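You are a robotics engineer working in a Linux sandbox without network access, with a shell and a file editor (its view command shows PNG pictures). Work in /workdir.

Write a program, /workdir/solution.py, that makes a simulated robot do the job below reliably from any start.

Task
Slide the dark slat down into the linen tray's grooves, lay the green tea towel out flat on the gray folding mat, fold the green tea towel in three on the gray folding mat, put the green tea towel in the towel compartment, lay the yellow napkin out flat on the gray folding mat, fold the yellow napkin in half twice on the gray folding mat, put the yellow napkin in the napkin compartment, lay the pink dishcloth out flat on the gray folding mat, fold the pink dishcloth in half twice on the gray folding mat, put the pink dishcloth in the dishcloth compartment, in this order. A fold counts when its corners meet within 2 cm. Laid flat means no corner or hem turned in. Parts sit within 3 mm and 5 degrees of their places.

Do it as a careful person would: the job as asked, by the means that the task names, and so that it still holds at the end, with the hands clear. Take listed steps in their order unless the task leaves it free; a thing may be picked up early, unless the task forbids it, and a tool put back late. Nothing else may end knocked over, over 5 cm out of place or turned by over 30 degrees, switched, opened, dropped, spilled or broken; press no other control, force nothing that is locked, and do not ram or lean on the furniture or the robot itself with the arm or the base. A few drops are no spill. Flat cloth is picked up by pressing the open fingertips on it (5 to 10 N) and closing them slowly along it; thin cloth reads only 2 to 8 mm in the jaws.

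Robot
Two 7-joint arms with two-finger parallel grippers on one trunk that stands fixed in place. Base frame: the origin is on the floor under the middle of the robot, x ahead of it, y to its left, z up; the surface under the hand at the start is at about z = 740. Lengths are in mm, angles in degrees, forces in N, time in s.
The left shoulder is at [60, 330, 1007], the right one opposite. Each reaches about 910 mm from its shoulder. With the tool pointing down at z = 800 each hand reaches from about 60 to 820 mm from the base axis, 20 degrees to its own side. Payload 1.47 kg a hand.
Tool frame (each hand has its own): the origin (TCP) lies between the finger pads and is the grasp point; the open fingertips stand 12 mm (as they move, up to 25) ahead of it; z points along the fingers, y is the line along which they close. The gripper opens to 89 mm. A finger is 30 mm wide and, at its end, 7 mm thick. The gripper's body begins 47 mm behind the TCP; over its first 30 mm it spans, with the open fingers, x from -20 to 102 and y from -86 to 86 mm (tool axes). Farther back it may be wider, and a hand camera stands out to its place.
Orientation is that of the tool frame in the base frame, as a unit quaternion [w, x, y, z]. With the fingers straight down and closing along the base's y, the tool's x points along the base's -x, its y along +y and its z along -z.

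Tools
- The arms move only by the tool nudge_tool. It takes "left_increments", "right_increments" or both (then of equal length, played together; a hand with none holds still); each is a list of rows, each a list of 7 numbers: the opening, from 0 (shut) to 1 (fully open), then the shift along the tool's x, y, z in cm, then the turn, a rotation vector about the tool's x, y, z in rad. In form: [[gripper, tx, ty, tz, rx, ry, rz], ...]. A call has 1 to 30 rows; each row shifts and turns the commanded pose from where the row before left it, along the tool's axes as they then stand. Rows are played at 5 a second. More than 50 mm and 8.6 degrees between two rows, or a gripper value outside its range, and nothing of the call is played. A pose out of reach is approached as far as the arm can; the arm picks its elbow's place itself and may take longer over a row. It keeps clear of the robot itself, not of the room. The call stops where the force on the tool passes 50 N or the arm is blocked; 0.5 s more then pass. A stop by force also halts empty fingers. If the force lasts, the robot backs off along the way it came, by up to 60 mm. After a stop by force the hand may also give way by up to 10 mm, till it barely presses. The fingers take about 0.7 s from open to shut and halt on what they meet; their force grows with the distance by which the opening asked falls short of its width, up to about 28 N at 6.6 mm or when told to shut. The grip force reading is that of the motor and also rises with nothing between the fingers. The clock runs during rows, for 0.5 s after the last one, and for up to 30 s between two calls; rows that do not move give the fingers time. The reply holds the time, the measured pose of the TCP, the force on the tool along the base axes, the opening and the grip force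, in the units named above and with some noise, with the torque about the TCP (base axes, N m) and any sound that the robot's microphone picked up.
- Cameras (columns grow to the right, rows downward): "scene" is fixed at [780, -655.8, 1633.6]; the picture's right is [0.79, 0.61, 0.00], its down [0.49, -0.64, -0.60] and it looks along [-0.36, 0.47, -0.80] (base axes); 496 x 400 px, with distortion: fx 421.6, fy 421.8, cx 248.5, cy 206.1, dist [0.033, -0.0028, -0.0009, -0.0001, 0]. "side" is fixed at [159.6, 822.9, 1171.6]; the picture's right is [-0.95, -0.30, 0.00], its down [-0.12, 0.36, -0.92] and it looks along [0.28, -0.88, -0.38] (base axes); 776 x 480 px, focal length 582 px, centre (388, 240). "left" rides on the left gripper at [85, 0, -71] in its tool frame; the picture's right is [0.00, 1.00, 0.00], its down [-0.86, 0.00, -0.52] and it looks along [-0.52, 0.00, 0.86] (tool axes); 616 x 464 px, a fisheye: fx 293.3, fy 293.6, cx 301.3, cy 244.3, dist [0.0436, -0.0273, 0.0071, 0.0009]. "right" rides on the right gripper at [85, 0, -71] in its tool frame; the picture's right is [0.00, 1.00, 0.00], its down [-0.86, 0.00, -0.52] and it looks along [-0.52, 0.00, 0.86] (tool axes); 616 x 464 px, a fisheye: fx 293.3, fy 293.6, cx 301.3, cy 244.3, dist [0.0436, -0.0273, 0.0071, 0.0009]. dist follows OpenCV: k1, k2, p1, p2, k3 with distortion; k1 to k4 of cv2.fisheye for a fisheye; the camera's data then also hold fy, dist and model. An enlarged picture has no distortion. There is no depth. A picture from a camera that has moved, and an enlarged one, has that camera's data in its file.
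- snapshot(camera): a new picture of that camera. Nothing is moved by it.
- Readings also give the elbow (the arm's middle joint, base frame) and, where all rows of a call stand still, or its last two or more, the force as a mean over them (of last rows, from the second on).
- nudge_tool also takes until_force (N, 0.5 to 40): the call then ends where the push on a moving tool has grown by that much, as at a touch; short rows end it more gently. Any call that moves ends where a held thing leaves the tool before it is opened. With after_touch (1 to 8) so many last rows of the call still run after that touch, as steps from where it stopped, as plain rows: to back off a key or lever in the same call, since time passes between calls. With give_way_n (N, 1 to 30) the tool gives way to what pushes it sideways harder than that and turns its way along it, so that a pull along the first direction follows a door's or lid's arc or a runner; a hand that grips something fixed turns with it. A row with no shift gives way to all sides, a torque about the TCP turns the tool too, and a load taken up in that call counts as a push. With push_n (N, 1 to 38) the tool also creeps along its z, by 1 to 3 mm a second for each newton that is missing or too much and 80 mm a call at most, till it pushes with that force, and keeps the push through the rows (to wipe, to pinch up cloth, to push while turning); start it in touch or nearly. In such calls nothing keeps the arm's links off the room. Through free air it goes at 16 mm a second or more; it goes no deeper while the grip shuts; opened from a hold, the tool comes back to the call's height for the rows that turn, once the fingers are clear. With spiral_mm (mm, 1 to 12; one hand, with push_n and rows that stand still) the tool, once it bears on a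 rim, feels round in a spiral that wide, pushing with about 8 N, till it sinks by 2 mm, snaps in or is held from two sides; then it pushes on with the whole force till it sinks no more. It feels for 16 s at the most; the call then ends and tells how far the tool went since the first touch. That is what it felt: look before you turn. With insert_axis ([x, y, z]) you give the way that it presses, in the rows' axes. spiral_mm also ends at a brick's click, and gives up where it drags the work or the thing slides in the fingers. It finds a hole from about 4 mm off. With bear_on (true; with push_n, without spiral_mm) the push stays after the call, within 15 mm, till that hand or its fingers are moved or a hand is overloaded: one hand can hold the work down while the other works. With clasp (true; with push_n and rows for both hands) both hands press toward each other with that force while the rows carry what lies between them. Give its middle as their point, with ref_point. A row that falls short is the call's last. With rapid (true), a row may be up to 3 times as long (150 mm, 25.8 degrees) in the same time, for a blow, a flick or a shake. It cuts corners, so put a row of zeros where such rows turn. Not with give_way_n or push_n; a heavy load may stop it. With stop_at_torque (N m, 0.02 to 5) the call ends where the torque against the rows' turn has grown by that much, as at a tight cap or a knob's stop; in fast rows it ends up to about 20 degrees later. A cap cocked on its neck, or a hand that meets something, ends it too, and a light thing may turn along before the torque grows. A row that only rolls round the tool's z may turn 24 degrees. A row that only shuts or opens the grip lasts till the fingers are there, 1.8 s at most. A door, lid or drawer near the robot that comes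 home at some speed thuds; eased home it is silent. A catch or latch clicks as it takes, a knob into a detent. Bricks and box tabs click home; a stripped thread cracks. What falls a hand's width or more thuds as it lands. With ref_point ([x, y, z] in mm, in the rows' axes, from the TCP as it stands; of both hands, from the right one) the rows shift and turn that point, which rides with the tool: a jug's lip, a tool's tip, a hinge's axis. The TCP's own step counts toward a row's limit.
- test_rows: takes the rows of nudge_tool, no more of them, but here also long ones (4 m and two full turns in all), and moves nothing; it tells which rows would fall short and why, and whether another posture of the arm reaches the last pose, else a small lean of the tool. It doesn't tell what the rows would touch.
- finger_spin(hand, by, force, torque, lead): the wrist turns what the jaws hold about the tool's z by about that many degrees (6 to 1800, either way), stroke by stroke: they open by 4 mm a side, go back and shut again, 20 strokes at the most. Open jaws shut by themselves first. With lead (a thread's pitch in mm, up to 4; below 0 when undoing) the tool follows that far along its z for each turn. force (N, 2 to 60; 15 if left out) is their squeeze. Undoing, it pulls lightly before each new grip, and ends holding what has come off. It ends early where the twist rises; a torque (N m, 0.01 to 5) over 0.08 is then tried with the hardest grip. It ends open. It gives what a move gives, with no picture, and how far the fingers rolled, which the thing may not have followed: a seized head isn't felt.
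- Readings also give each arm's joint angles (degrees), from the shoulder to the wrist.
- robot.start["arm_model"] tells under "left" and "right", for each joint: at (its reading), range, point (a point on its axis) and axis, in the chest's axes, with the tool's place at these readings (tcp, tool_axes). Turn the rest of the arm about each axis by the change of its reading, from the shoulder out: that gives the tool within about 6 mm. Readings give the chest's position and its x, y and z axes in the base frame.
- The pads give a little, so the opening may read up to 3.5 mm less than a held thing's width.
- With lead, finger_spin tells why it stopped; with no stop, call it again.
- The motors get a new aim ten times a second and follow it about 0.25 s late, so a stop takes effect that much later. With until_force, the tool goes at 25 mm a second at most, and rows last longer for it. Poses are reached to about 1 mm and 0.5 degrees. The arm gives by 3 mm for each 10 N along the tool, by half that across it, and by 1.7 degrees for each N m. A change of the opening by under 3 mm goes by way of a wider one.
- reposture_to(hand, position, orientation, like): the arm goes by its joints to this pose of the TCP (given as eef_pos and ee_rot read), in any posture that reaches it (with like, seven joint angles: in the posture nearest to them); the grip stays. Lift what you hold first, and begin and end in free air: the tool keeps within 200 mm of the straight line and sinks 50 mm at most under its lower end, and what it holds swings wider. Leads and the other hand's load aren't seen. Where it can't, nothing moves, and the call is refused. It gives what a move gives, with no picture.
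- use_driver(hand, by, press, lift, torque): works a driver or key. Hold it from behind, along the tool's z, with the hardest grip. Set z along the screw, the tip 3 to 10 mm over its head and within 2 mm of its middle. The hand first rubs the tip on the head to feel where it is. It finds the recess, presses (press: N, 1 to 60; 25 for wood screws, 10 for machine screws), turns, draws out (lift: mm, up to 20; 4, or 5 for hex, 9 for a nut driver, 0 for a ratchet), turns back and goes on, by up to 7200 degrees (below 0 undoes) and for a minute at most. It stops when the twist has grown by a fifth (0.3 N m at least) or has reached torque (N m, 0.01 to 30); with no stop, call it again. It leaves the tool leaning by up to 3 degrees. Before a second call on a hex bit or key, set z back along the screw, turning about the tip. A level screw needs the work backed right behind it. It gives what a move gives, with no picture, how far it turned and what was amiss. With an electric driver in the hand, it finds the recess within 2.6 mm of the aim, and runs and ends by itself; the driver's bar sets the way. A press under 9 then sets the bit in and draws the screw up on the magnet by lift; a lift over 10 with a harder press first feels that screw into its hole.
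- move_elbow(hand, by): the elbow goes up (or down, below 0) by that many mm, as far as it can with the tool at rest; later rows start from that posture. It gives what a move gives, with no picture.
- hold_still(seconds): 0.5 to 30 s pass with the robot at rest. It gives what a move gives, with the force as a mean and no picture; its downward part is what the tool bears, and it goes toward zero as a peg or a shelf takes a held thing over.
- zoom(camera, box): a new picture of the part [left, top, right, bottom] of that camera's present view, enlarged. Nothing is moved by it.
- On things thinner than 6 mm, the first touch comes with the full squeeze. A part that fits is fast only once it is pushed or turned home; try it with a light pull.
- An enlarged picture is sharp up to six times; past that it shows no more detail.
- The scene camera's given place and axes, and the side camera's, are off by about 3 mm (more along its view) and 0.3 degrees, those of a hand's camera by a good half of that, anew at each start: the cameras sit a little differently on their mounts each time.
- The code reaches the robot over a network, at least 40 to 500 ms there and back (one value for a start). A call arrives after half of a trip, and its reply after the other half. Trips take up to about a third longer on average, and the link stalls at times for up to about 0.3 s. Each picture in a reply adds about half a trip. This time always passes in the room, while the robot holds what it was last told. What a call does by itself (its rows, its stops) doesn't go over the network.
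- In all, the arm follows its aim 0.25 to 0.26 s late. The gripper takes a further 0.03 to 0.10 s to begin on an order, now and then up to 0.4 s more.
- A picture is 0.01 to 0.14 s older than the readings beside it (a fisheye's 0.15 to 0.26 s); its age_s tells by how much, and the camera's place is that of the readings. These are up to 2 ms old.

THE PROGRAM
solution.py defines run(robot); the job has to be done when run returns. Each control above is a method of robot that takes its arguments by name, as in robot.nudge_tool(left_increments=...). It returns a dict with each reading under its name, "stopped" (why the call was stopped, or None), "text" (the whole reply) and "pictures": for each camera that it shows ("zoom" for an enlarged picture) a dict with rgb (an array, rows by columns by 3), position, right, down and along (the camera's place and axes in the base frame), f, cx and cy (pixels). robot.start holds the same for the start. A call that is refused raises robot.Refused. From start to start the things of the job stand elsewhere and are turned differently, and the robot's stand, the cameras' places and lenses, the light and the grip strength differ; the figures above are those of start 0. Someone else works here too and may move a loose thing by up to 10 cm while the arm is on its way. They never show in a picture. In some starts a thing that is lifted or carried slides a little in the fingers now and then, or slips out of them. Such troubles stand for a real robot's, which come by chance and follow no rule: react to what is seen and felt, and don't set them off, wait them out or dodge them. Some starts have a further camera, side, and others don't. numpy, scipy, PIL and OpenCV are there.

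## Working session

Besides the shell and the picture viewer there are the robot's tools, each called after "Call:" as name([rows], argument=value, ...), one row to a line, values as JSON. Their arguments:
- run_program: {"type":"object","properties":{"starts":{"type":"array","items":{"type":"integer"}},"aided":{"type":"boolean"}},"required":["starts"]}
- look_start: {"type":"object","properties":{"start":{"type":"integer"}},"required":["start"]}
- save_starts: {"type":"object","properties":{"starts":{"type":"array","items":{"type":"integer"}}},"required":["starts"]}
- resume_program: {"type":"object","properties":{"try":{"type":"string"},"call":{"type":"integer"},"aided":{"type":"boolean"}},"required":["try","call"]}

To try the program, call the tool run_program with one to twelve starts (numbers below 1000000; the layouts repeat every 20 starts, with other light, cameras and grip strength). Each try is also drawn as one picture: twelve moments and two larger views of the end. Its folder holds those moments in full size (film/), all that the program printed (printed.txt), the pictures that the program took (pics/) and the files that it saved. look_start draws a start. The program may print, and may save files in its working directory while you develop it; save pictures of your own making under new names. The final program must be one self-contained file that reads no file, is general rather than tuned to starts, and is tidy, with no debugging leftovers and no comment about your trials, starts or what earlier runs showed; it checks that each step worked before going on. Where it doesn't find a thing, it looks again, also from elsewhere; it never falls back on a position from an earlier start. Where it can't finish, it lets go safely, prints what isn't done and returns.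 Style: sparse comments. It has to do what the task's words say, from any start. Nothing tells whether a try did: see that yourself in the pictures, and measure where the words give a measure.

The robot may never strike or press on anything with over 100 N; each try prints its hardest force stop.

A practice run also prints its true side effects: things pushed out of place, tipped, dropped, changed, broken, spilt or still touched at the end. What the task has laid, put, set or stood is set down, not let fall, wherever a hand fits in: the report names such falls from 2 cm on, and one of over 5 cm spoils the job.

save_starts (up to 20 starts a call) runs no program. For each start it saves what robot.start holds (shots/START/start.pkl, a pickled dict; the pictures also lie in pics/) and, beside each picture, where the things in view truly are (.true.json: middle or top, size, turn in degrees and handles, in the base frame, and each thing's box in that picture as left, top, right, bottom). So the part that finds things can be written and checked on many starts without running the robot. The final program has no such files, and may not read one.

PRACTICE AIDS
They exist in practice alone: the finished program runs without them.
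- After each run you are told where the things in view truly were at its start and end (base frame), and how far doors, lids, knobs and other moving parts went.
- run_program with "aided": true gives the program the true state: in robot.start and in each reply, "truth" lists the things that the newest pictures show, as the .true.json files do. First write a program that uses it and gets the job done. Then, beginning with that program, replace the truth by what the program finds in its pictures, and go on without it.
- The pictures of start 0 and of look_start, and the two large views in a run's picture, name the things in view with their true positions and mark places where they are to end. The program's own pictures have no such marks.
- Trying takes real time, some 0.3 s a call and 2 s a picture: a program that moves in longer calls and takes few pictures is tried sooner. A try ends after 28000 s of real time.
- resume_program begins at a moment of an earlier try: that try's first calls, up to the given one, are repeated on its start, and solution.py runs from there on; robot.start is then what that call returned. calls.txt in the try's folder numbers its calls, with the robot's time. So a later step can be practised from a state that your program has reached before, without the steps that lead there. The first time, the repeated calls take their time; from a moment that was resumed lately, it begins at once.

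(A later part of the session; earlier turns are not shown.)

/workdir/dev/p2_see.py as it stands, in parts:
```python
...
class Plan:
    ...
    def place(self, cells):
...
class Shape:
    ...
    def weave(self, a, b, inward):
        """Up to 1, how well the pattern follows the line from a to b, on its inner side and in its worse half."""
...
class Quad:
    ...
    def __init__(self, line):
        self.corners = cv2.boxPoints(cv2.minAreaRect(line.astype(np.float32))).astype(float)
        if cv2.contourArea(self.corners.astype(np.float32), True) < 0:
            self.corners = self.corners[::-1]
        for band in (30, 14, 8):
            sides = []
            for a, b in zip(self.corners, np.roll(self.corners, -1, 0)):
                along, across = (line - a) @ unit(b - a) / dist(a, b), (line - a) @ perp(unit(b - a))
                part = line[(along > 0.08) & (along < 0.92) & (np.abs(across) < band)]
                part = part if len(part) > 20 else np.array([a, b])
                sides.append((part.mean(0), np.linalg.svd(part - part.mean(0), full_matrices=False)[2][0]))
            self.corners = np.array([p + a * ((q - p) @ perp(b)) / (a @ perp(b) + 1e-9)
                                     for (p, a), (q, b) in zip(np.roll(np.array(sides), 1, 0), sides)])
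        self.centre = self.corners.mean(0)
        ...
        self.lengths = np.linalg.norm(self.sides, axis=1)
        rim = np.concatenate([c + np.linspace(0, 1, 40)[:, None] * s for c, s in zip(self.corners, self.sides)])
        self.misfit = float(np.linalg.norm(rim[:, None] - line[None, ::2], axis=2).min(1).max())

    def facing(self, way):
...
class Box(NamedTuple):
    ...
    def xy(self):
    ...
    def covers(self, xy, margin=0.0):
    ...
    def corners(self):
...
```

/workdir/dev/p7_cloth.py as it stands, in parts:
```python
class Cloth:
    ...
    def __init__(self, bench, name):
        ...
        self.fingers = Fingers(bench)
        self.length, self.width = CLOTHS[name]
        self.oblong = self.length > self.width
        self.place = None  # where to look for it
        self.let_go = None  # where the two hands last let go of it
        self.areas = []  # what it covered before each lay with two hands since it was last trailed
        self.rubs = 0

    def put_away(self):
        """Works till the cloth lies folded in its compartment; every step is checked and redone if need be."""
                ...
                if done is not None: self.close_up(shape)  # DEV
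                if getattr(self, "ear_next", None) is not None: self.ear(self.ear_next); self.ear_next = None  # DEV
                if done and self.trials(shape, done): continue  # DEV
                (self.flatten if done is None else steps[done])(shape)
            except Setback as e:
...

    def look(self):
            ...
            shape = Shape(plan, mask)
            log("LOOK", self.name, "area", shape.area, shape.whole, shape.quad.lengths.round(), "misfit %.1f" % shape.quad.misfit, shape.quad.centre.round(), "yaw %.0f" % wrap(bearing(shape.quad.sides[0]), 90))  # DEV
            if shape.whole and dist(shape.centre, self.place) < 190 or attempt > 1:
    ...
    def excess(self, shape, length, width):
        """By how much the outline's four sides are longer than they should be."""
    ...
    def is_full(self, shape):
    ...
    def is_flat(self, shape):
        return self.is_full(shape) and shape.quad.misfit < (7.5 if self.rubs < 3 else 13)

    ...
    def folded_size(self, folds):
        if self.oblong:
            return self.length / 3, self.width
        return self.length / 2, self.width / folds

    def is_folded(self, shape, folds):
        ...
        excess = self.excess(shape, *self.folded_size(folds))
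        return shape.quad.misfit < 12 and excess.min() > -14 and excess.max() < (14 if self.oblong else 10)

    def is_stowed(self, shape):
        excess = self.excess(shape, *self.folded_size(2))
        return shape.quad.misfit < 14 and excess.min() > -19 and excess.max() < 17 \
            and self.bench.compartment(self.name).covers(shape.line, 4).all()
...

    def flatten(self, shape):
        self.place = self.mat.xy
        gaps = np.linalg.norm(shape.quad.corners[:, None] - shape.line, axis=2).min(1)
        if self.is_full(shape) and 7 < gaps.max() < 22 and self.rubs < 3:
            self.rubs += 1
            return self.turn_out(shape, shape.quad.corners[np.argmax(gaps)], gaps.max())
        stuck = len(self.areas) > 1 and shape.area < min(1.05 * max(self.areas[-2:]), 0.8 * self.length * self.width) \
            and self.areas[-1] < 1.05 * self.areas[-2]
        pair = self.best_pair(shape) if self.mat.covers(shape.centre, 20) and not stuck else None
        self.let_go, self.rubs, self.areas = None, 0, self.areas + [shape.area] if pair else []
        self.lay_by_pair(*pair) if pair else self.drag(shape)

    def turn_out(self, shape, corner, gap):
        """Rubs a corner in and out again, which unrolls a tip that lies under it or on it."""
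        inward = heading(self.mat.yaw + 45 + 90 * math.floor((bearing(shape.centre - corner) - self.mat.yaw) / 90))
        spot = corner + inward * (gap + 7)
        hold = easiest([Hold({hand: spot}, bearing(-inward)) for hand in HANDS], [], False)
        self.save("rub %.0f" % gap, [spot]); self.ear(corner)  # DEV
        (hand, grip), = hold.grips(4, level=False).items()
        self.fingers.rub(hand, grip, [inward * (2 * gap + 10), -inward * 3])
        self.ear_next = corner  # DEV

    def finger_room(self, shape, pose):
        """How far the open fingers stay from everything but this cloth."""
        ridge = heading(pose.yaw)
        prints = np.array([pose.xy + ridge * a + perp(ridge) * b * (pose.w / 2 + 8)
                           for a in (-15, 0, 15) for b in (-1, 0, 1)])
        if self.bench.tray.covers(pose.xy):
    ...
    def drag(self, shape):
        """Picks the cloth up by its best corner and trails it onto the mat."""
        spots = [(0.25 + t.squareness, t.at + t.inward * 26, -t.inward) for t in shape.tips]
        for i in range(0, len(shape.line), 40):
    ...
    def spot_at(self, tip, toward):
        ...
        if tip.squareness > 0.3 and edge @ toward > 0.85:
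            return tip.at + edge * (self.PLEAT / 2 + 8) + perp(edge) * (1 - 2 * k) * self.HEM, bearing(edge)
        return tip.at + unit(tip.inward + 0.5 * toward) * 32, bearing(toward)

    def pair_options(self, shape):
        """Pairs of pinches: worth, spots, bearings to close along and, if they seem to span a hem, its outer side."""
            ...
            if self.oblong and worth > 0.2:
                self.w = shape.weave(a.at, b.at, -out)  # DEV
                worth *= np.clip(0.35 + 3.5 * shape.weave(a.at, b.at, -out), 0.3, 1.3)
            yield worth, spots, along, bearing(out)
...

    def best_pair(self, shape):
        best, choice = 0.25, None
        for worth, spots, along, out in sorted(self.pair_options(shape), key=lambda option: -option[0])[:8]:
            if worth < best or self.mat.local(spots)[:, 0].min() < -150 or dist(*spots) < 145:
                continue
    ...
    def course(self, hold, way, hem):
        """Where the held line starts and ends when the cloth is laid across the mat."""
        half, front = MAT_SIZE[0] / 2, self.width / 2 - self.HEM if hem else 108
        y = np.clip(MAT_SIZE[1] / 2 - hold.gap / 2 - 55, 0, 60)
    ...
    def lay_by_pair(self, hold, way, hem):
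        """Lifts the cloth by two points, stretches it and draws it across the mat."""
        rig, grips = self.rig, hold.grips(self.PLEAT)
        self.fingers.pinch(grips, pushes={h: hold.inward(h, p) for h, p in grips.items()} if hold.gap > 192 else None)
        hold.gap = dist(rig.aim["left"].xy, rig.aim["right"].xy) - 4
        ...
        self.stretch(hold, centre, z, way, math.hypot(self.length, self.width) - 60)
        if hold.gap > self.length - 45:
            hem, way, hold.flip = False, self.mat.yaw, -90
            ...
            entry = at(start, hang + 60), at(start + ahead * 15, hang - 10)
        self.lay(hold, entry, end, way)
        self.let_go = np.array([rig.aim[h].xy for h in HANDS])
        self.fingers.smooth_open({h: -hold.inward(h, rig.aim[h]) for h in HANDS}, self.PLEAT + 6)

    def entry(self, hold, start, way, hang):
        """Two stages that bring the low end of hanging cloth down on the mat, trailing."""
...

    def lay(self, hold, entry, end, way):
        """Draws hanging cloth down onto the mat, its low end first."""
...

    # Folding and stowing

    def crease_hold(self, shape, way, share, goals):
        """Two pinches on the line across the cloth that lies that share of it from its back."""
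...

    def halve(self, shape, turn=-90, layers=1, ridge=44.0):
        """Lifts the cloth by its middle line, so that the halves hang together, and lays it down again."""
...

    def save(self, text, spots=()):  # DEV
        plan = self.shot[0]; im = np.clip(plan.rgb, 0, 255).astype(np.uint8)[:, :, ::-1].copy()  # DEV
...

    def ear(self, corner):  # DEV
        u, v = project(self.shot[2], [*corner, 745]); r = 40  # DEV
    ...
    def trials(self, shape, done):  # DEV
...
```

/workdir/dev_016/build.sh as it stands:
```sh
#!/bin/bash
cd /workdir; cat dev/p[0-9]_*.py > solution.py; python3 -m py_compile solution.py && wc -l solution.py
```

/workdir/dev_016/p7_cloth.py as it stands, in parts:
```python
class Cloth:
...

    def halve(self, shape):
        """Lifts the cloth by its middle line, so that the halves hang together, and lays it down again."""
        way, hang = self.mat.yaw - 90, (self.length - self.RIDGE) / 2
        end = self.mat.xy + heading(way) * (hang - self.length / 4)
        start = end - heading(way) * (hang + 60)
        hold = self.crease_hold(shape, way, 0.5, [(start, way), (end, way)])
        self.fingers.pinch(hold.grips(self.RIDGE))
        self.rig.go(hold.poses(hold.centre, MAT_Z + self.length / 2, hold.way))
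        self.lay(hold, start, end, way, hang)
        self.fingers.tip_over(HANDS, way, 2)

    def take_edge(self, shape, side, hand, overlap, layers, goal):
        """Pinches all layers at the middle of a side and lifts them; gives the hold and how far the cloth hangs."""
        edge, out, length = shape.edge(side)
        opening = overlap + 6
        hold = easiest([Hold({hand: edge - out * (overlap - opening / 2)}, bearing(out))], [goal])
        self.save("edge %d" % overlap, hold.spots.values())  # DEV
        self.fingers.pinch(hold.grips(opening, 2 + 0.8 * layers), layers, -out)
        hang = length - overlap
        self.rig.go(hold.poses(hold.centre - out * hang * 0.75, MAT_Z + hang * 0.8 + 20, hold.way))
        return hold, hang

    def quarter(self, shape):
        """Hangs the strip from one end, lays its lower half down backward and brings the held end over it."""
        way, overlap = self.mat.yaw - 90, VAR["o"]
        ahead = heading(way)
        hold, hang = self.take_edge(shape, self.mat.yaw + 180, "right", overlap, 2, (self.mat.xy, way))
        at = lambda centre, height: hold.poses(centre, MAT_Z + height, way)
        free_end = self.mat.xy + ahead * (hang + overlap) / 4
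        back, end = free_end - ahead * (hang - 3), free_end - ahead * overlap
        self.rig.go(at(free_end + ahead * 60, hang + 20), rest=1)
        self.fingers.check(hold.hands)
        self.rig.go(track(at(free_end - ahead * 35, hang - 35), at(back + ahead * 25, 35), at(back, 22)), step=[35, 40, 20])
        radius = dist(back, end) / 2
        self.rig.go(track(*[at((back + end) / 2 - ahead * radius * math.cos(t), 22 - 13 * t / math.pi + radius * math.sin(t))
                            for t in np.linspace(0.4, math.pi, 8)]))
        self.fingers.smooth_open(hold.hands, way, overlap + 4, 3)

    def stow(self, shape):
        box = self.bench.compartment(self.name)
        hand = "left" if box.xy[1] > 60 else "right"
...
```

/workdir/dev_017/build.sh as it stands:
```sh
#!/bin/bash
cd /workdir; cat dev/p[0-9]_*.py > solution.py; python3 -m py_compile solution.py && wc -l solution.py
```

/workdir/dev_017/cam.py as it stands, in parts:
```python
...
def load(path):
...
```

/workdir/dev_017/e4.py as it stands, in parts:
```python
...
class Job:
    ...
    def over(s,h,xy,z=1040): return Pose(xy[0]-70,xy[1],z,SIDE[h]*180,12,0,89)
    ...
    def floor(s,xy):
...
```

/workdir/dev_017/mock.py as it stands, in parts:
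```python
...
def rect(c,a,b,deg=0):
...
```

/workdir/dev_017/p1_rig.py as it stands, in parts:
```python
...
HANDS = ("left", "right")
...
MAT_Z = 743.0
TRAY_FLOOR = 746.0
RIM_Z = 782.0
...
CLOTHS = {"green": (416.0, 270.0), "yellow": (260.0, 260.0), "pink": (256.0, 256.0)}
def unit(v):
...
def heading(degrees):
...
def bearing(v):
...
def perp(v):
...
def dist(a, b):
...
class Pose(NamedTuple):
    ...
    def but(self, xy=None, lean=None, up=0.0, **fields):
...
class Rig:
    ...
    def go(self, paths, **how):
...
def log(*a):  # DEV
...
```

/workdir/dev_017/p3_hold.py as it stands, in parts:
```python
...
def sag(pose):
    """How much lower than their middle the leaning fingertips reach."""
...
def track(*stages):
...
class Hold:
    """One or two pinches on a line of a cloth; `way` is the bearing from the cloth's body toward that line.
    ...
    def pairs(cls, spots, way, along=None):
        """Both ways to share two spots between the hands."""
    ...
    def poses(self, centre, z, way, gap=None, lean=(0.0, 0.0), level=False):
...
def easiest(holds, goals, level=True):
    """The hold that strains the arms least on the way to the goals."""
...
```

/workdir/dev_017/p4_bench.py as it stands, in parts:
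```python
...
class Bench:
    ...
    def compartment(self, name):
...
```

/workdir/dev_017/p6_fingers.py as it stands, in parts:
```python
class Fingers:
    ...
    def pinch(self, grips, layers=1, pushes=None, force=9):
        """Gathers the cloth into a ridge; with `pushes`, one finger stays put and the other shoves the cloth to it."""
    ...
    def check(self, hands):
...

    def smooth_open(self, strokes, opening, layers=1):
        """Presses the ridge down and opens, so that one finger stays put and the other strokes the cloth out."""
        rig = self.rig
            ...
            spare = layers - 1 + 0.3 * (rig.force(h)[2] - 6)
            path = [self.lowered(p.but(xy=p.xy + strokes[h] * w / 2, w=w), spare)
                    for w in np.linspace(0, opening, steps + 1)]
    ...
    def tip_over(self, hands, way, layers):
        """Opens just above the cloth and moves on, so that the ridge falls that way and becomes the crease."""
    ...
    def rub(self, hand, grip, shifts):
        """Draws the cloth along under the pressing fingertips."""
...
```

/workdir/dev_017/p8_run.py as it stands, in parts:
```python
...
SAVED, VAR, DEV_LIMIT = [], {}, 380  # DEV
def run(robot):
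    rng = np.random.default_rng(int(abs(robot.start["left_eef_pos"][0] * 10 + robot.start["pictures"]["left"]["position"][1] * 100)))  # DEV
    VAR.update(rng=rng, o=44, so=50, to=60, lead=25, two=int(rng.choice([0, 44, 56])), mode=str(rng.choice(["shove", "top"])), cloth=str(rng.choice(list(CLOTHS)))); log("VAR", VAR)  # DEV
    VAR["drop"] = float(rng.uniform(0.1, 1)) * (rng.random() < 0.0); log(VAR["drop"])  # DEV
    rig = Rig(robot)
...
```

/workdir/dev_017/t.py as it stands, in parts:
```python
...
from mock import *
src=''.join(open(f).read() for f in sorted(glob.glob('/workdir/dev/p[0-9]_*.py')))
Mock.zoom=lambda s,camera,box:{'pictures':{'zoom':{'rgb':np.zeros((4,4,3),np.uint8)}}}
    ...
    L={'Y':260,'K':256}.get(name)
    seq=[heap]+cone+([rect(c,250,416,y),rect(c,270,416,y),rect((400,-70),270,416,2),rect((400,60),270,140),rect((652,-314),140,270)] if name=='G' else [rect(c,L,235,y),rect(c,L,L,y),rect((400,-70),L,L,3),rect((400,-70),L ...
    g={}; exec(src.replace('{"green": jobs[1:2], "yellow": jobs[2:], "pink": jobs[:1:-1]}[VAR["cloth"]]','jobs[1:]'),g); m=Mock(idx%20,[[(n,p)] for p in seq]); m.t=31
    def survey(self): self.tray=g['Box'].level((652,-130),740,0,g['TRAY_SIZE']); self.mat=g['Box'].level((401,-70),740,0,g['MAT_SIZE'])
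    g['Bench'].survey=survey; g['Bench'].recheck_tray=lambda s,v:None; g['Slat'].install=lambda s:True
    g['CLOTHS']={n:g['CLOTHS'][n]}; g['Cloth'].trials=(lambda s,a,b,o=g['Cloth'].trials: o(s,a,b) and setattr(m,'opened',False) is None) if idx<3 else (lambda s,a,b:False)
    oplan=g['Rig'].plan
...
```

View /tmp/o.png

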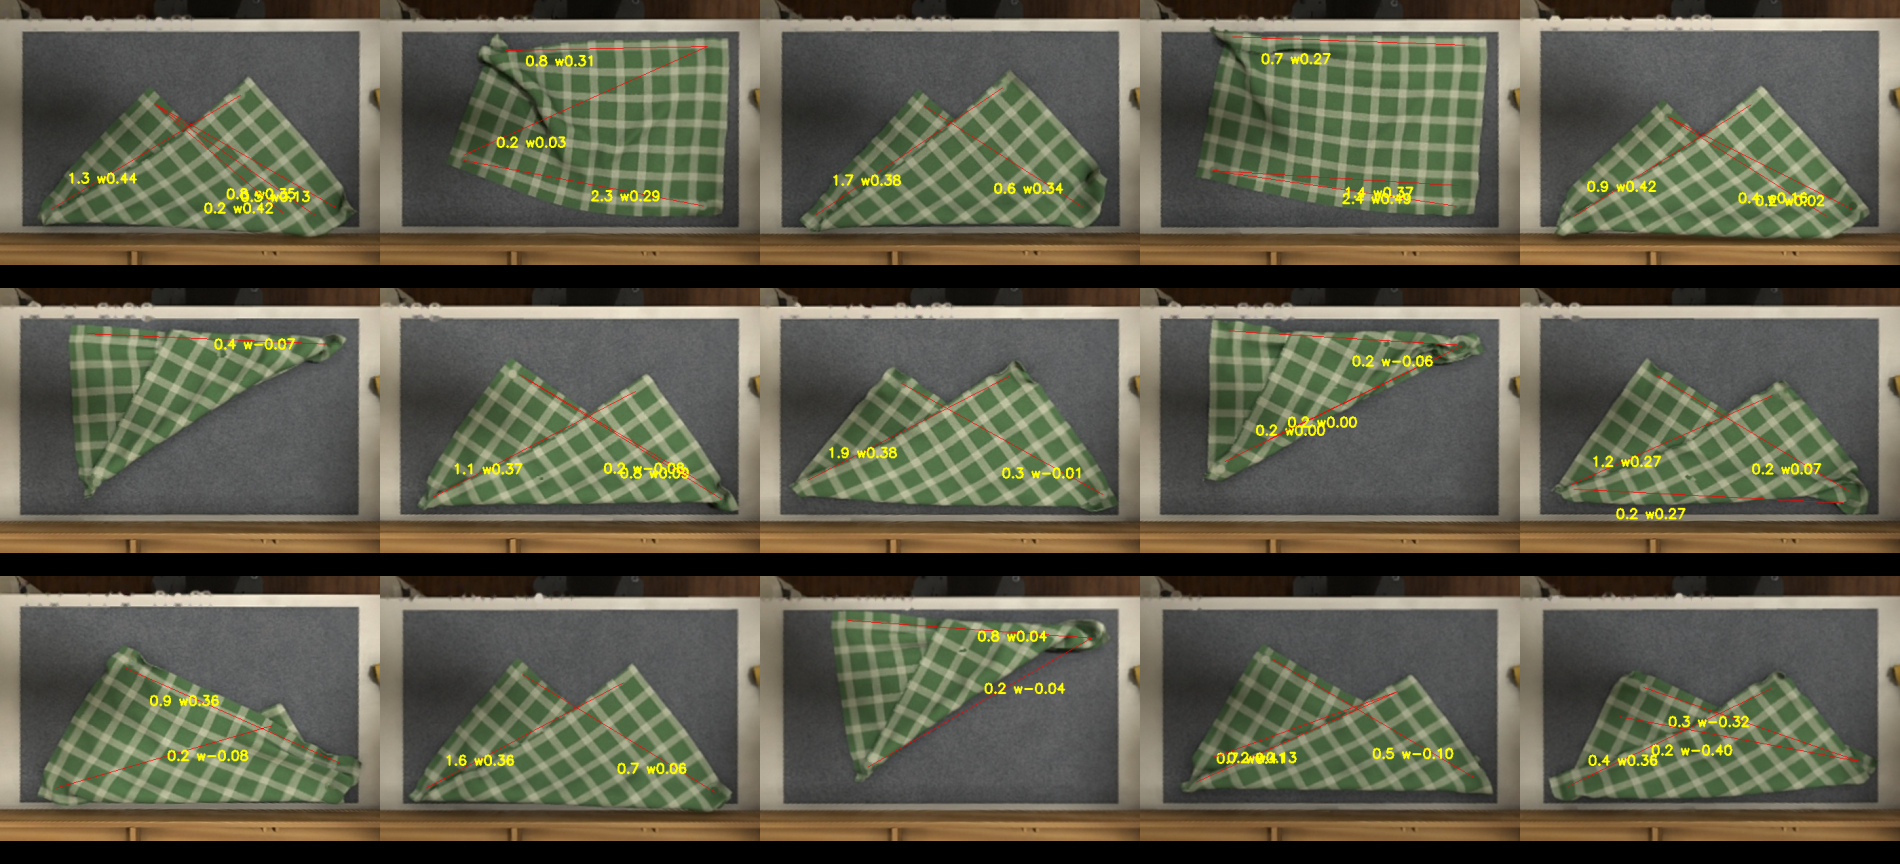

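```bash
cd /workdir; python3 - <<'EOF'
def sub(p,pairs):
    s=open(p).read()
    for a,b in pairs:
        assert s.count(a)==1,(s.count(a),a)
        s=s.replace(a,b)
    open(p,'w').write(s)
def between(p,a,b,new):
    s=open(p).read(); i=s.index(a); j=s.index(b,i) if b else len(s); open(p,'w').write(s[:i]+new+s[j:])
P2,P6,P7,P8=['/workdir/dev/'+n for n in ('p2_see.py','p6_fingers.py','p7_cloth.py','p8_run.py')]
sub(P2,[('''        rim = np.concatenate([c + np.linspace(0, 1, 40)[:, None] * s for c, s in zip(self.corners, self.sides)])
        self.misfit = float(np.linalg.norm(rim[:, None] - line[None, ::2], axis=2).min(1).max())
''','''        rim = np.linspace(self.corners, self.corners + self.sides, 40, axis=1)
        self.gaps = np.linalg.norm(rim[:, :, None] - line[::2], axis=3).min(2)  # from along each side to the outline
        self.misfit = float(self.gaps.max())
''')])
sub(P6,[('''    def smooth_open(self, strokes, opening, layers=1):
        """Presses the ridge down and opens, so that one finger stays put and the other strokes the cloth out."""''',
'''    def smooth_open(self, strokes, opening, layers=1):
        """Presses the ridge down and opens; with a stroke of length 1, one finger stays put and the other wipes."""'''),
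('p.xy + strokes[h] * w / 2, w=w), spare)','p.xy + strokes[h] * w / 2, w=w), spare)')])
sub(P7,[('''        self.rubs = 0

    def put_away''','''        self.mends, self.rubbed = 0, False  # lays that left it nearly flat; whether a corner was rubbed since

    def put_away'''),
('''                if getattr(self, "ear_next", None) is not None: self.ear(self.ear_next); self.ear_next = None  # DEV
                if done and self.trials(shape, done): continue  # DEV
''','''                if done == 0:
                    self.size = sorted(shape.quad.lengths.reshape(2, 2).mean(0))[::-1]
                    self.mends, self.areas, self.let_go = 0, [], None
'''),
('''        self.oblong = self.length > self.width
''','''        self.oblong = self.length > self.width
        self.size = CLOTHS[name]  # as measured when it lay flat
'''),
('"misfit %.1f" % shape.quad.misfit,','"misfit %.1f" % shape.quad.misfit, shape.quad.gaps[:, 0].round(),'),
('shape.quad.misfit < (7.5 if self.rubs < 3 else 13)','shape.quad.misfit < (10 + self.mends if self.mends < 4 else 22)'),
('''        if self.oblong:
            return self.length / 3, self.width
        return self.length / 2, self.width / folds
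''','''        return (self.size[0] / 3, self.size[1]) if self.oblong else (np.mean(self.size) / 2, np.mean(self.size) / folds)
'''),
('''        return shape.quad.misfit < 12 and excess.min() > -14 and excess.max() < (14 if self.oblong else 10)
''','''        log("EXCESS", folds, excess.round(1))  # DEV
        return shape.quad.misfit < 13 and excess.min() > -14 and (excess < [12 if folds > 1 else 18, 12] * 2).all()
'''),
('''        return shape.quad.misfit < 14 and excess.min()''','''        log("EXCESS stow", excess.round(1))  # DEV
        return shape.quad.misfit < 14 and excess.min()'''),
('spots = [(0.25 + t.squareness, t.at + t.inward * 26, -t.inward)','spots = [(0.25 + t.squareness, t.at + t.inward * (18 + VAR["flap"]), -t.inward)'),
('edge * (self.PLEAT / 2 + 8)','edge * (self.PLEAT / 2 + VAR["flap"])'),
('unit(tip.inward + 0.5 * toward) * 32','unit(tip.inward + 0.5 * toward) * (24 + VAR["flap"])'),
('''                self.w = shape.weave(a.at, b.at, -out)  # DEV
''',''),
('''    def best_pair(self, shape):
        best, choice = 0.25, None
        for worth, spots, along, out in sorted(self.pair_options(shape), key=lambda option: -option[0])[:8]:
''','''    def hem_options(self, shape):
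        """Pairs of pinches that take a nearly flat cloth by a flawed hem and turn it over."""
        for corner, side, gaps in zip(shape.quad.corners, shape.quad.sides, shape.quad.gaps):
            along, inward = unit(side), perp(unit(side))
            hem = (shape.line[np.abs((shape.line - corner) @ inward - self.HEM) < 8] - corner) @ along
            if len(hem) and np.ptp(hem) > self.length - 50:
                ends = hem.min() + self.PLEAT / 2 + VAR["flap"], hem.max() - self.PLEAT / 2 - VAR["flap"]
                spots = [corner + inward * self.HEM + along * end for end in ends]
                yield 1 + min(gaps.max(), 40) / 20, spots, [bearing(along)] * 2, bearing(inward)

    def best_pair(self, shape, options):
        best, choice = 0.25, None
        for worth, spots, along, out in sorted(options, key=lambda option: -option[0])[:8]:
'''),
('self.width / 2 - self.HEM if hem else 108','self.width / 2 - self.HEM if hem else 85'),
('if hold.gap > 192 else None)','if hold.gap > 168 else None)'),
('''        self.lay(hold, entry, end, way)
        self.let_go = np.array([rig.aim[h].xy for h in HANDS])
        self.fingers.smooth_open({h: -hold.inward(h, rig.aim[h]) for h in HANDS}, self.PLEAT + 6)
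''','''        self.lay(hold, entry, end, way, VAR["sweep"])
        self.let_go = np.array([rig.aim[h].xy for h in HANDS])
        self.spread(hold, 1 + 2 * VAR["sweep"] / (self.PLEAT + 6))

    def spread(self, hold, stroke=1.0, layers=1):
        """Lets go of a hem with both hands, wiping it outward."""
        self.fingers.smooth_open({h: -stroke * hold.inward(h, self.rig.aim[h]) for h in HANDS}, self.PLEAT + 6, layers)
'''),
])
between(P7,'    def lay(self, hold','    # Folding and','''    def lay(self, hold, entry, end, way, sweep=0.0):
        """Draws hanging cloth down onto the mat, its low end first; a last sweep inward turns the corners out."""
        self.rig.go(entry[0], rest=1)
        self.fingers.check(hold.hands)
        low = lambda height, gap: {h: p.but(up=sag(p))
                                   for h, p in hold.poses(end, MAT_Z + height, way, gap, level=True).items()}
        last = [low(8 + sweep, None), low(3, hold.gap - 2 * sweep)] if sweep else [low(7, None)]
        self.rig.go(track(entry[1], hold.poses(end - heading(way) * 35, MAT_Z + 30 + sweep, way), *last),
                    step=[35, 40, 20, 12])

''')
between(P7,'    def flatten(self','    def finger_room','''    def flatten(self, shape):
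        self.place = self.mat.xy
        gaps, share = shape.quad.gaps[:, 0], shape.area / (self.length * self.width)
        if self.is_full(shape) and 10 < gaps.max() < 24 and not self.rubbed:
            self.rubbed = True
            return self.turn_out(shape, shape.quad.corners[np.argmax(gaps)], gaps.max())
        self.mends += share > 0.88
        # A flaw is first left to hang out; if it stays, it is pinched, stretched and wiped.
        pair = self.best_pair(shape, self.hem_options(shape)) if share > 0.88 and self.mends % 2 == 0 else None
        if pair: SAVED[-1] += " flip"; log("FLIP")  # DEV
        stuck = len(self.areas) > 1 and share < min(1.05 * max(self.areas[-2:]), 0.8) \\
            and self.areas[-1] < 1.05 * self.areas[-2]
        if not pair and not stuck and self.mat.covers(shape.centre, 20):
            pair = self.best_pair(shape, self.pair_options(shape))
        self.let_go, self.rubbed, self.areas = None, False, self.areas + [share] if pair else []
        self.lay_by_pair(*pair) if pair else self.drag(shape)

    def turn_out(self, shape, corner, gap):
        """Rubs a corner in and out again, which unrolls a tip that lies under it or on it."""
        inward = heading(self.mat.yaw + 45 + 90 * math.floor((bearing(shape.centre - corner) - self.mat.yaw) / 90))
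        spot = corner + inward * (gap + 7)
        hold = easiest([Hold({hand: spot}, bearing(-inward)) for hand in HANDS], [], False)
        self.save("rub %.0f" % gap, [spot])  # DEV
        (hand, grip), = hold.grips(4, level=False).items()
        self.fingers.rub(hand, grip, [inward * (2 * gap + 10), -inward * 3])

''')
between(P7,'    def halve(self','    def save(self','''    def halve(self, shape):
        """Lifts the cloth by its middle line, so that the halves hang together, and lays it down again."""
        way, hang = self.mat.yaw, (self.length - VAR["ridge"]) / 2
        end = self.mat.at(hang - self.length / 4, 30)[:2]
        start = end - heading(way) * (hang + 60)
        hold = self.crease_hold(shape, way, 0.5, [(start, way), (end, way)])
        self.fingers.pinch(hold.grips(VAR["ridge"]))
        self.rig.go(hold.poses(hold.centre, MAT_Z + self.length / 2, hold.way))
        self.lay(hold, self.entry(hold, start, way, hang), end, way)
        self.fingers.tip_over(HANDS, way, 2)

    def peel(self, hold, hang):
        """Lifts a held edge back over the cloth, so that the layers rise without being dragged."""
        self.rig.go(hold.poses(hold.centre - heading(hold.way) * hang * 0.75, MAT_Z + hang * 0.8 + 20, hold.way))

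    def quarter(self, shape):
        """Hangs the strip from one end, lays its lower half down backward and brings the held end over it."""
        way, (mode, bite) = self.mat.yaw - 90, VAR["bite"]
        edge, out, length = shape.edge(way)
        ahead, hang = heading(way), length - bite
        opening = bite + 5 if mode == "shove" else bite - 9
        hold = easiest([Hold({"right": edge - out * (bite - opening / 2)}, bearing(out))], [(self.mat.xy, way)])
        self.save("%s %d" % (mode, bite), hold.spots.values())  # DEV
        self.fingers.pinch(hold.grips(opening, 4.0 * (mode == "shove")), 2, {"right": -out})
        self.peel(hold, hang)
        at = lambda centre, height: hold.poses(centre, MAT_Z + height, way)
        free_end = self.mat.xy + ahead * length / 4
        back, end = free_end - ahead * (hang - 3), free_end - ahead * bite
        self.rig.go(at(free_end + ahead * 60, hang + 20), rest=1)
        self.fingers.check(hold.hands)
        self.rig.go(track(at(free_end - ahead * 35, hang - 35), at(back + ahead * 25, 35), at(back, 22)), step=[35, 40, 20])
        radius = dist(back, end) / 2
        self.rig.go(track(*[at((back + end) / 2 - ahead * radius * math.cos(t), 22 - 13 * t / math.pi + radius * math.sin(t))
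                            for t in np.linspace(0.4, math.pi, 8)]))
        self.fingers.smooth_open({"right": ahead}, bite + 4, 3)

    def stow(self, shape):
        """Pinches along the fold that ties the layers together and draws the cloth over the rim into its place."""
        box, inset, layers = self.bench.compartment(self.name), 13.0, 3 if self.oblong else 4
        side, way = (self.mat.yaw - 90, box.yaw + 180) if self.oblong else (self.mat.yaw + 90, box.yaw)
        edge, out, length = shape.edge(side)
        middle, along, hang, ahead = edge - out * inset, perp(out), length - inset, heading(way)
        if self.oblong:
            half = along * (self.width / 2 - self.PLEAT / 2 - 18)
            holds = Hold.pairs([middle + half, middle - half], bearing(out), [bearing(along)] * 2)
        else:
            hand = "left" if box.xy[1] > 60 else "right"
            holds = [Hold({hand: middle}, bearing(out), {hand: bearing(along)})]
        hold = easiest(holds, [(box.xy, way)])
        self.save("stow", hold.spots.values())  # DEV
        pleat = self.PLEAT if self.oblong else VAR["pleat"]
        grips = hold.grips(pleat)
        self.fingers.pinch(grips, layers, {h: hold.inward(h, p) for h, p in grips.items()} if self.oblong else None)
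        hold.gap = max(hold.gap - self.PLEAT - 2, 0.0)
        self.peel(hold, hang)
        at = lambda centre, z, lean=0.0: hold.poses(centre, z, way, lean=-lean * ahead)
        start, end = box.xy - ahead * (box.size[0] / 2 + (10 if self.oblong else 25)), box.xy + ahead * (length / 2 - inset)
        top = RIM_Z + hang + 30
        self.rig.go(track(hold.poses(hold.centre - out * hang * 0.75, top, hold.way), at(start, top, 25)), rest=1)
        self.fingers.check(hold.hands)
        self.place = box.xy
        last = {h: p.but(up=sag(p)) for h, p in at(end, TRAY_FLOOR + 10).items()}
        self.rig.go(track(at(start, top - 48, 25), at(start + ahead * 55, top - 72, 25), at(end - ahead * 35, RIM_Z + 12), last),
                    step=25)
        if self.oblong:
            self.spread(hold, 1.0, layers)
        else:
            self.fingers.smooth_open({hand: np.zeros(2)}, pleat + 4, layers)

''')
between(P7,'    def ear(self',None,'')
s=open(P7).read().rstrip('\n')+'\n'; open(P7,'w').write(s)
between(P8,'    VAR.update(','    VAR["drop"]','''    pick = lambda *a: a[rng.integers(len(a))]  # DEV
    VAR.update(cloth=pick(*CLOTHS), flap=pick(10, 20), ridge=pick(44, 56), bite=pick(("top", 50), ("shove", 36)), pleat=pick(36, 50)); VAR["sweep"] = 7 + VAR["flap"] / 4; log("VAR", VAR)  # DEV
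''')
sub(P8,[('{"green": jobs[1:2], "yellow": jobs[2:], "pink": jobs[:1:-1]}','{"green": jobs[1:], "yellow": jobs[2:], "pink": jobs[:1:-1]}'),('{}, 380','{}, 400')])
sub('/workdir/dev/t.py',[('{"green": jobs[1:2],','{"green": jobs[1:],'),("""; g['Cloth'].trials=(lambda s,a,b,o=g['Cloth'].trials: o(s,a,b) and setattr(m,'opened',False) is None) if idx<3 else (lambda s,a,b:False)""",""),('rect((400,-70),L,130,0)','rect((400,-40),130,L,0)')])
EOF
cat > dev/vars.py <<'EOF'
import pickle,glob,numpy as np,re
src=open('/workdir/dev/p8_run.py').read(); lines=[l.strip() for l in src.split('\n') if l.strip().startswith(('rng =','pick =','VAR.update'))]
for f in sorted(glob.glob('/workdir/shots/*/start.pkl'),key=lambda f:int(f.split('/')[-2])):
    class R: start=pickle.load(open(f,'rb'))
    g=dict(np=np,robot=R,VAR={},CLOTHS=['green','yellow','pink'],log=lambda *a:None); exec('\n'.join(lines),g)
    print(f.split('/')[-2],*g['VAR'].values(),end=' | ')
EOF
python3 dev/vars.py; echo; sed -n 1,200p dev/mock.py | head -70; python3 dev/t.py 0 9 2>&1 | cut -c1-250
```

```text
0 pink 20 44 ('top', 50) 50 12.0 | 1 green 20 44 ('shove', 36) 36 12.0 | 2 yellow 20 44 ('top', 50) 50 12.0 | 3 yellow 10 56 ('top', 50) 50 9.5 | 4 pink 20 44 ('shove', 36) 50 12.0 | 5 green 20 44 ('top', 50) 36 12.0 | 6 pink 20 44 ('shove', 36) 36 12.0 | 7 green 20 44 ('top', 50) 50 12.0 | 8 yellow 10 56 ('shove', 36) 36 9.5 | 9 yellow 20 44 ('top', 50) 50 12.0 | 10 pink 20 44 ('shove', 36) 50 12.0 | 11 pink 20 56 ('top', 50) 36 12.0 | 12 pink 10 44 ('top', 50) 36 9.5 | 13 green 10 44 ('shove', 36) 36 9.5 | 14 pink 10 44 ('shove', 36) 36 9.5 | 15 green 20 56 ('shove', 36) 50 12.0 | 16 pink 20 44 ('top', 50) 36 12.0 | 17 yellow 20 44 ('top', 50) 36 12.0 | 18 pink 10 44 ('top', 50) 36 9.5 | 19 green 10 56 ('top', 50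) 36 9.5 | 30 yellow 10 56 ('shove', 36) 36 9.5 | 34 yellow 10 44 ('top', 50) 50 9.5 | 35 pink 10 56 ('top', 50) 50 9.5 | 36 yellow 10 56 ('top', 50) 50 9.5 | 37 pink 10 56 ('top', 50) 50 9.5 | 38 pink 10 56 ('shove', 36) 36 9.5 | 39 yellow 20 44 ('shove', 36) 50 12.0 | 40 green 20 44 ('top', 50) 50 12.0 | 41 green 20 44 ('top', 50) 50 12.0 | 42 yellow 20 44 ('top', 50) 50 12.0 | 43 pink 10 44 ('top', 50) 36 9.5 | 44 pink 20 44 ('top', 50) 36 12.0 | 45 pink 20 56 ('shove', 36) 36 12.0 | 46 green 20 56 ('top', 50) 36 12.0 | 47 pink 20 44 ('top', 50) 36 12.0 | 48 yellow 10 44 ('shove', 36) 50 9.5 | 49 pink 10 44 ('top', 50) 36 9.5 | 50 pink 10 56 ('shove', 36) 50 9.5 | 51 yellow 10 44 ('shove', 36) 36 9.5 | 52 green 10 56 ('shove', 36) 36 9.5 | 
"""Kinematic stand-in for the robot: catches program errors before a real try."""
import pickle,json,numpy as np,cv2,math
from scipy.spatial.transform import Rotation as R
COL={'green':(70,120,60),'yellow':(200,160,45),'pink':(205,120,135)}
class Refused(Exception): pass
class Mock:
    Refused=Refused
    def __init__(s,start,script):
        s.start=pickle.load(open(f'/workdir/shots/{start}/start.pkl','rb'))
        s.start['truth']=json.load(open(f'/workdir/shots/{start}/pics/000_scene.true.json'))['things']
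        s.p={};s.r={};s.w={};s.t=0;s.script=list(script);s.k=0
        for h in('left','right'):
            s.p[h]=np.array(s.start[h+'_eef_pos'],float);w,x,y,z=s.start[h+'_ee_rot'];s.r[h]=R.from_quat([x,y,z,w]).as_matrix();s.w[h]=89
        s.rays={}
    def reply(s,stopped=None):
        o={'time_s':s.t,'stopped':stopped,'text':'x','pictures':{}}
        for h in s.p:
            x,y,z,w=R.from_matrix(s.r[h]).as_quat();o[h+'_eef_pos']=s.p[h].tolist();o[h+'_ee_rot']=[w,x,y,z];o[h+'_width']=max(s.w[h],4.)
            o[h+'_force']=[0,0,6 if s.p[h][2]<778 else 0];o[h+'_joint angles']=[0]*7;o[h+'_grip_force']=10;o[h+'_moment']=[0,0,0]
        return o
    def nudge_tool(s,left_increments=None,right_increments=None,rapid=False,until_force=None,**k):
        n=0
        for h,rows in(('left',left_increments),('right',right_increments)):
            if not rows: continue
            assert 1<=len(rows)<=30; assert n in(0,len(rows)); n=len(rows)
            was=s.w[h]
            for r in rows[:2] if until_force else rows:
                m=3 if rapid else 1
                assert np.isfinite(r).all() and np.linalg.norm(r[1:4])<=5*m and np.linalg.norm(r[4:])<=math.radians(8.6*m) and 0<=r[0]<=1,r
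                s.p[h]=s.p[h]+s.r[h]@np.array(r[1:4])*10;s.r[h]=s.r[h]@R.from_rotvec(r[4:]).as_matrix();s.w[h]=r[0]*89
                if was<1 and s.w[h]>5 and s.p[h][2]<800 and (s.t>30): s.opened=True
                if abs(s.w[h]-8)<.01 and s.p[h][2]<775: s.opened=True
                was=s.w[h]
        s.t+=n*.2+.6
        return s.reply("force row's line" if until_force else None)
    def hold_still(s,seconds): s.t+=seconds; return s.reply()
    def zoom(s,camera,box): return {'pictures':{}}
    def snapshot(s,camera):
        if getattr(s,'opened',0): s.k=min(s.k+1,len(s.script)-1); s.opened=False
        pic=dict(s.start['pictures'][camera])
        if camera in s.p:
            A=s.r[camera];pic['position']=s.p[camera]+A@[85,0,-71];pic['right']=A@[0,1,0];pic['down']=A@[-.855,0,-.518];pic['along']=A@[-.518,0,.855]
            if camera not in s.rays:
                v,u=np.mgrid[:464,:616];a=(u-pic['cx'])/pic['f'];b=(v-pic['cy'])/pic['fy'];td=np.hypot(a,b)+1e-9;t=td.copy()
                for i in range(8): t=td/(1+sum(k*t**(2*j+2) for j,k in enumerate(pic['dist'])))
                s.rays[camera]=np.dstack([a/td*np.sin(t),b/td*np.sin(t),np.cos(t)])
            d=s.rays[camera]@np.array([pic['right'],pic['down'],pic['along']]);q=pic['position']+d*((745-pic['position'][2])/np.minimum(d[...,2],-1e-3))[...,None]
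            tex=np.full((1000,1400,3),90,np.uint8)
            for name,poly in s.script[s.k]: cv2.fillPoly(tex,[np.int32(np.array(poly)[:,::-1]+[700,0])],COL[name])
            pic['rgb']=cv2.remap(tex,np.float32(q[...,1]+700),np.float32(q[...,0]),cv2.INTER_LINEAR,borderValue=(90,90,90))
        return {'pictures':{camera:pic},'truth':s.start['truth']}
def rect(c,a,b,deg=0):
    t=math.radians(deg);M=np.array([[math.cos(t),-math.sin(t)],[math.sin(t),math.cos(t)]])
    return np.array(c)+np.array([[-a,-b],[a,-b],[a,b],[-a,b]])/2@M.T
157 done en tea towel
== 0 green 159 6 7 ['drag', 'drag', '2.8 0 hem', 'crease', 'crease', 'stow', 'STOWED']
170 done ellow napkin
== 1 yellow 173 7 8 ['drag', '0.7 180 hem', '2.0 0 hem', 'crease', 'crease', 'top 50', 'stow', 'STOWED']
176 done nk dishcloth
== 2 pink 178 7 8 ['drag', '2.0 0 hem', '2.0 0 hem', 'crease', 'crease', 'top 50', 'stow', 'STOWED']
160 done en tea towel
== 3 green 162 6 7 ['drag', '0.5 0 diag', '2.8 0 hem', '1.1 180 hem flip', 'crease', 'stow', 'STOWED']
170 done ellow napkin
== 4 yellow 172 7 8 ['drag', '1.9 180 hem', '1.9 0 hem', 'crease', 'crease', 'top 50', 'stow', 'STOWED']
173 done nk dishcloth
== 5 pink 176 7 8 ['drag', '0.6 180 hem', '1.9 0 hem', 'crease', 'crease', 'top 50', 'stow', 'STOWED']
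237 done en tea towel
== 6 green 239 9 10 ['drag', 'drag', 'drag', 'drag', 'drag', '2.8 0 hem', '1.1 180 hem flip', 'crease', 'stow', 'STOWED']
234 done ellow napkin
== 7 yellow 237 10 11 ['drag', '0.7 180 hem', '0.6 180 hem', 'drag', 'drag', '1.9 0 hem', 'crease', 'crease', 'top 50', 'stow', 'STOWED']
249 done nk dishcloth
== 8 pink 252 10 11 ['drag', '2.0 0 hem', '0.3 180 hem', 'drag', 'drag', '2.0 0 hem', '1.1 180 hem flip', 'crease', 'shove 36', 'stow', 'STOWED']
```

```bash
cd /workdir; sed -i 's/if hold.gap > self.length - 45:/if hold.gap > self.length - 2 * VAR["flap"] - 36:/' dev/p7_cloth.py; bash dev/build.sh; python3 dev/t.py 9 12 2>&1 | cut -c1-200
```

```text
1683 solution.py
232 done en tea towel
== 9 green 234 9 10 ['drag', '0.5 0 diag', 'drag', '0.4 0 diag', 'drag', '2.8 0 hem', '1.1 180 hem flip', 'crease', 'stow', 'STOWED']
236 done ellow napkin
== 10 yellow 239 10 11 ['drag', '1.9 0 hem', '1.4 180 hem', 'drag', 'drag', '1.9 0 hem', 'crease', 'crease', 'top 50', 'stow', 'STOWED']
244 done nk dishcloth
== 11 pink 246 10 11 ['drag', '0.6 180 hem', 'drag', 'drag', 'drag', '1.9 0 hem', 'crease', 'crease', 'shove 36', 'stow', 'STOWED']
```

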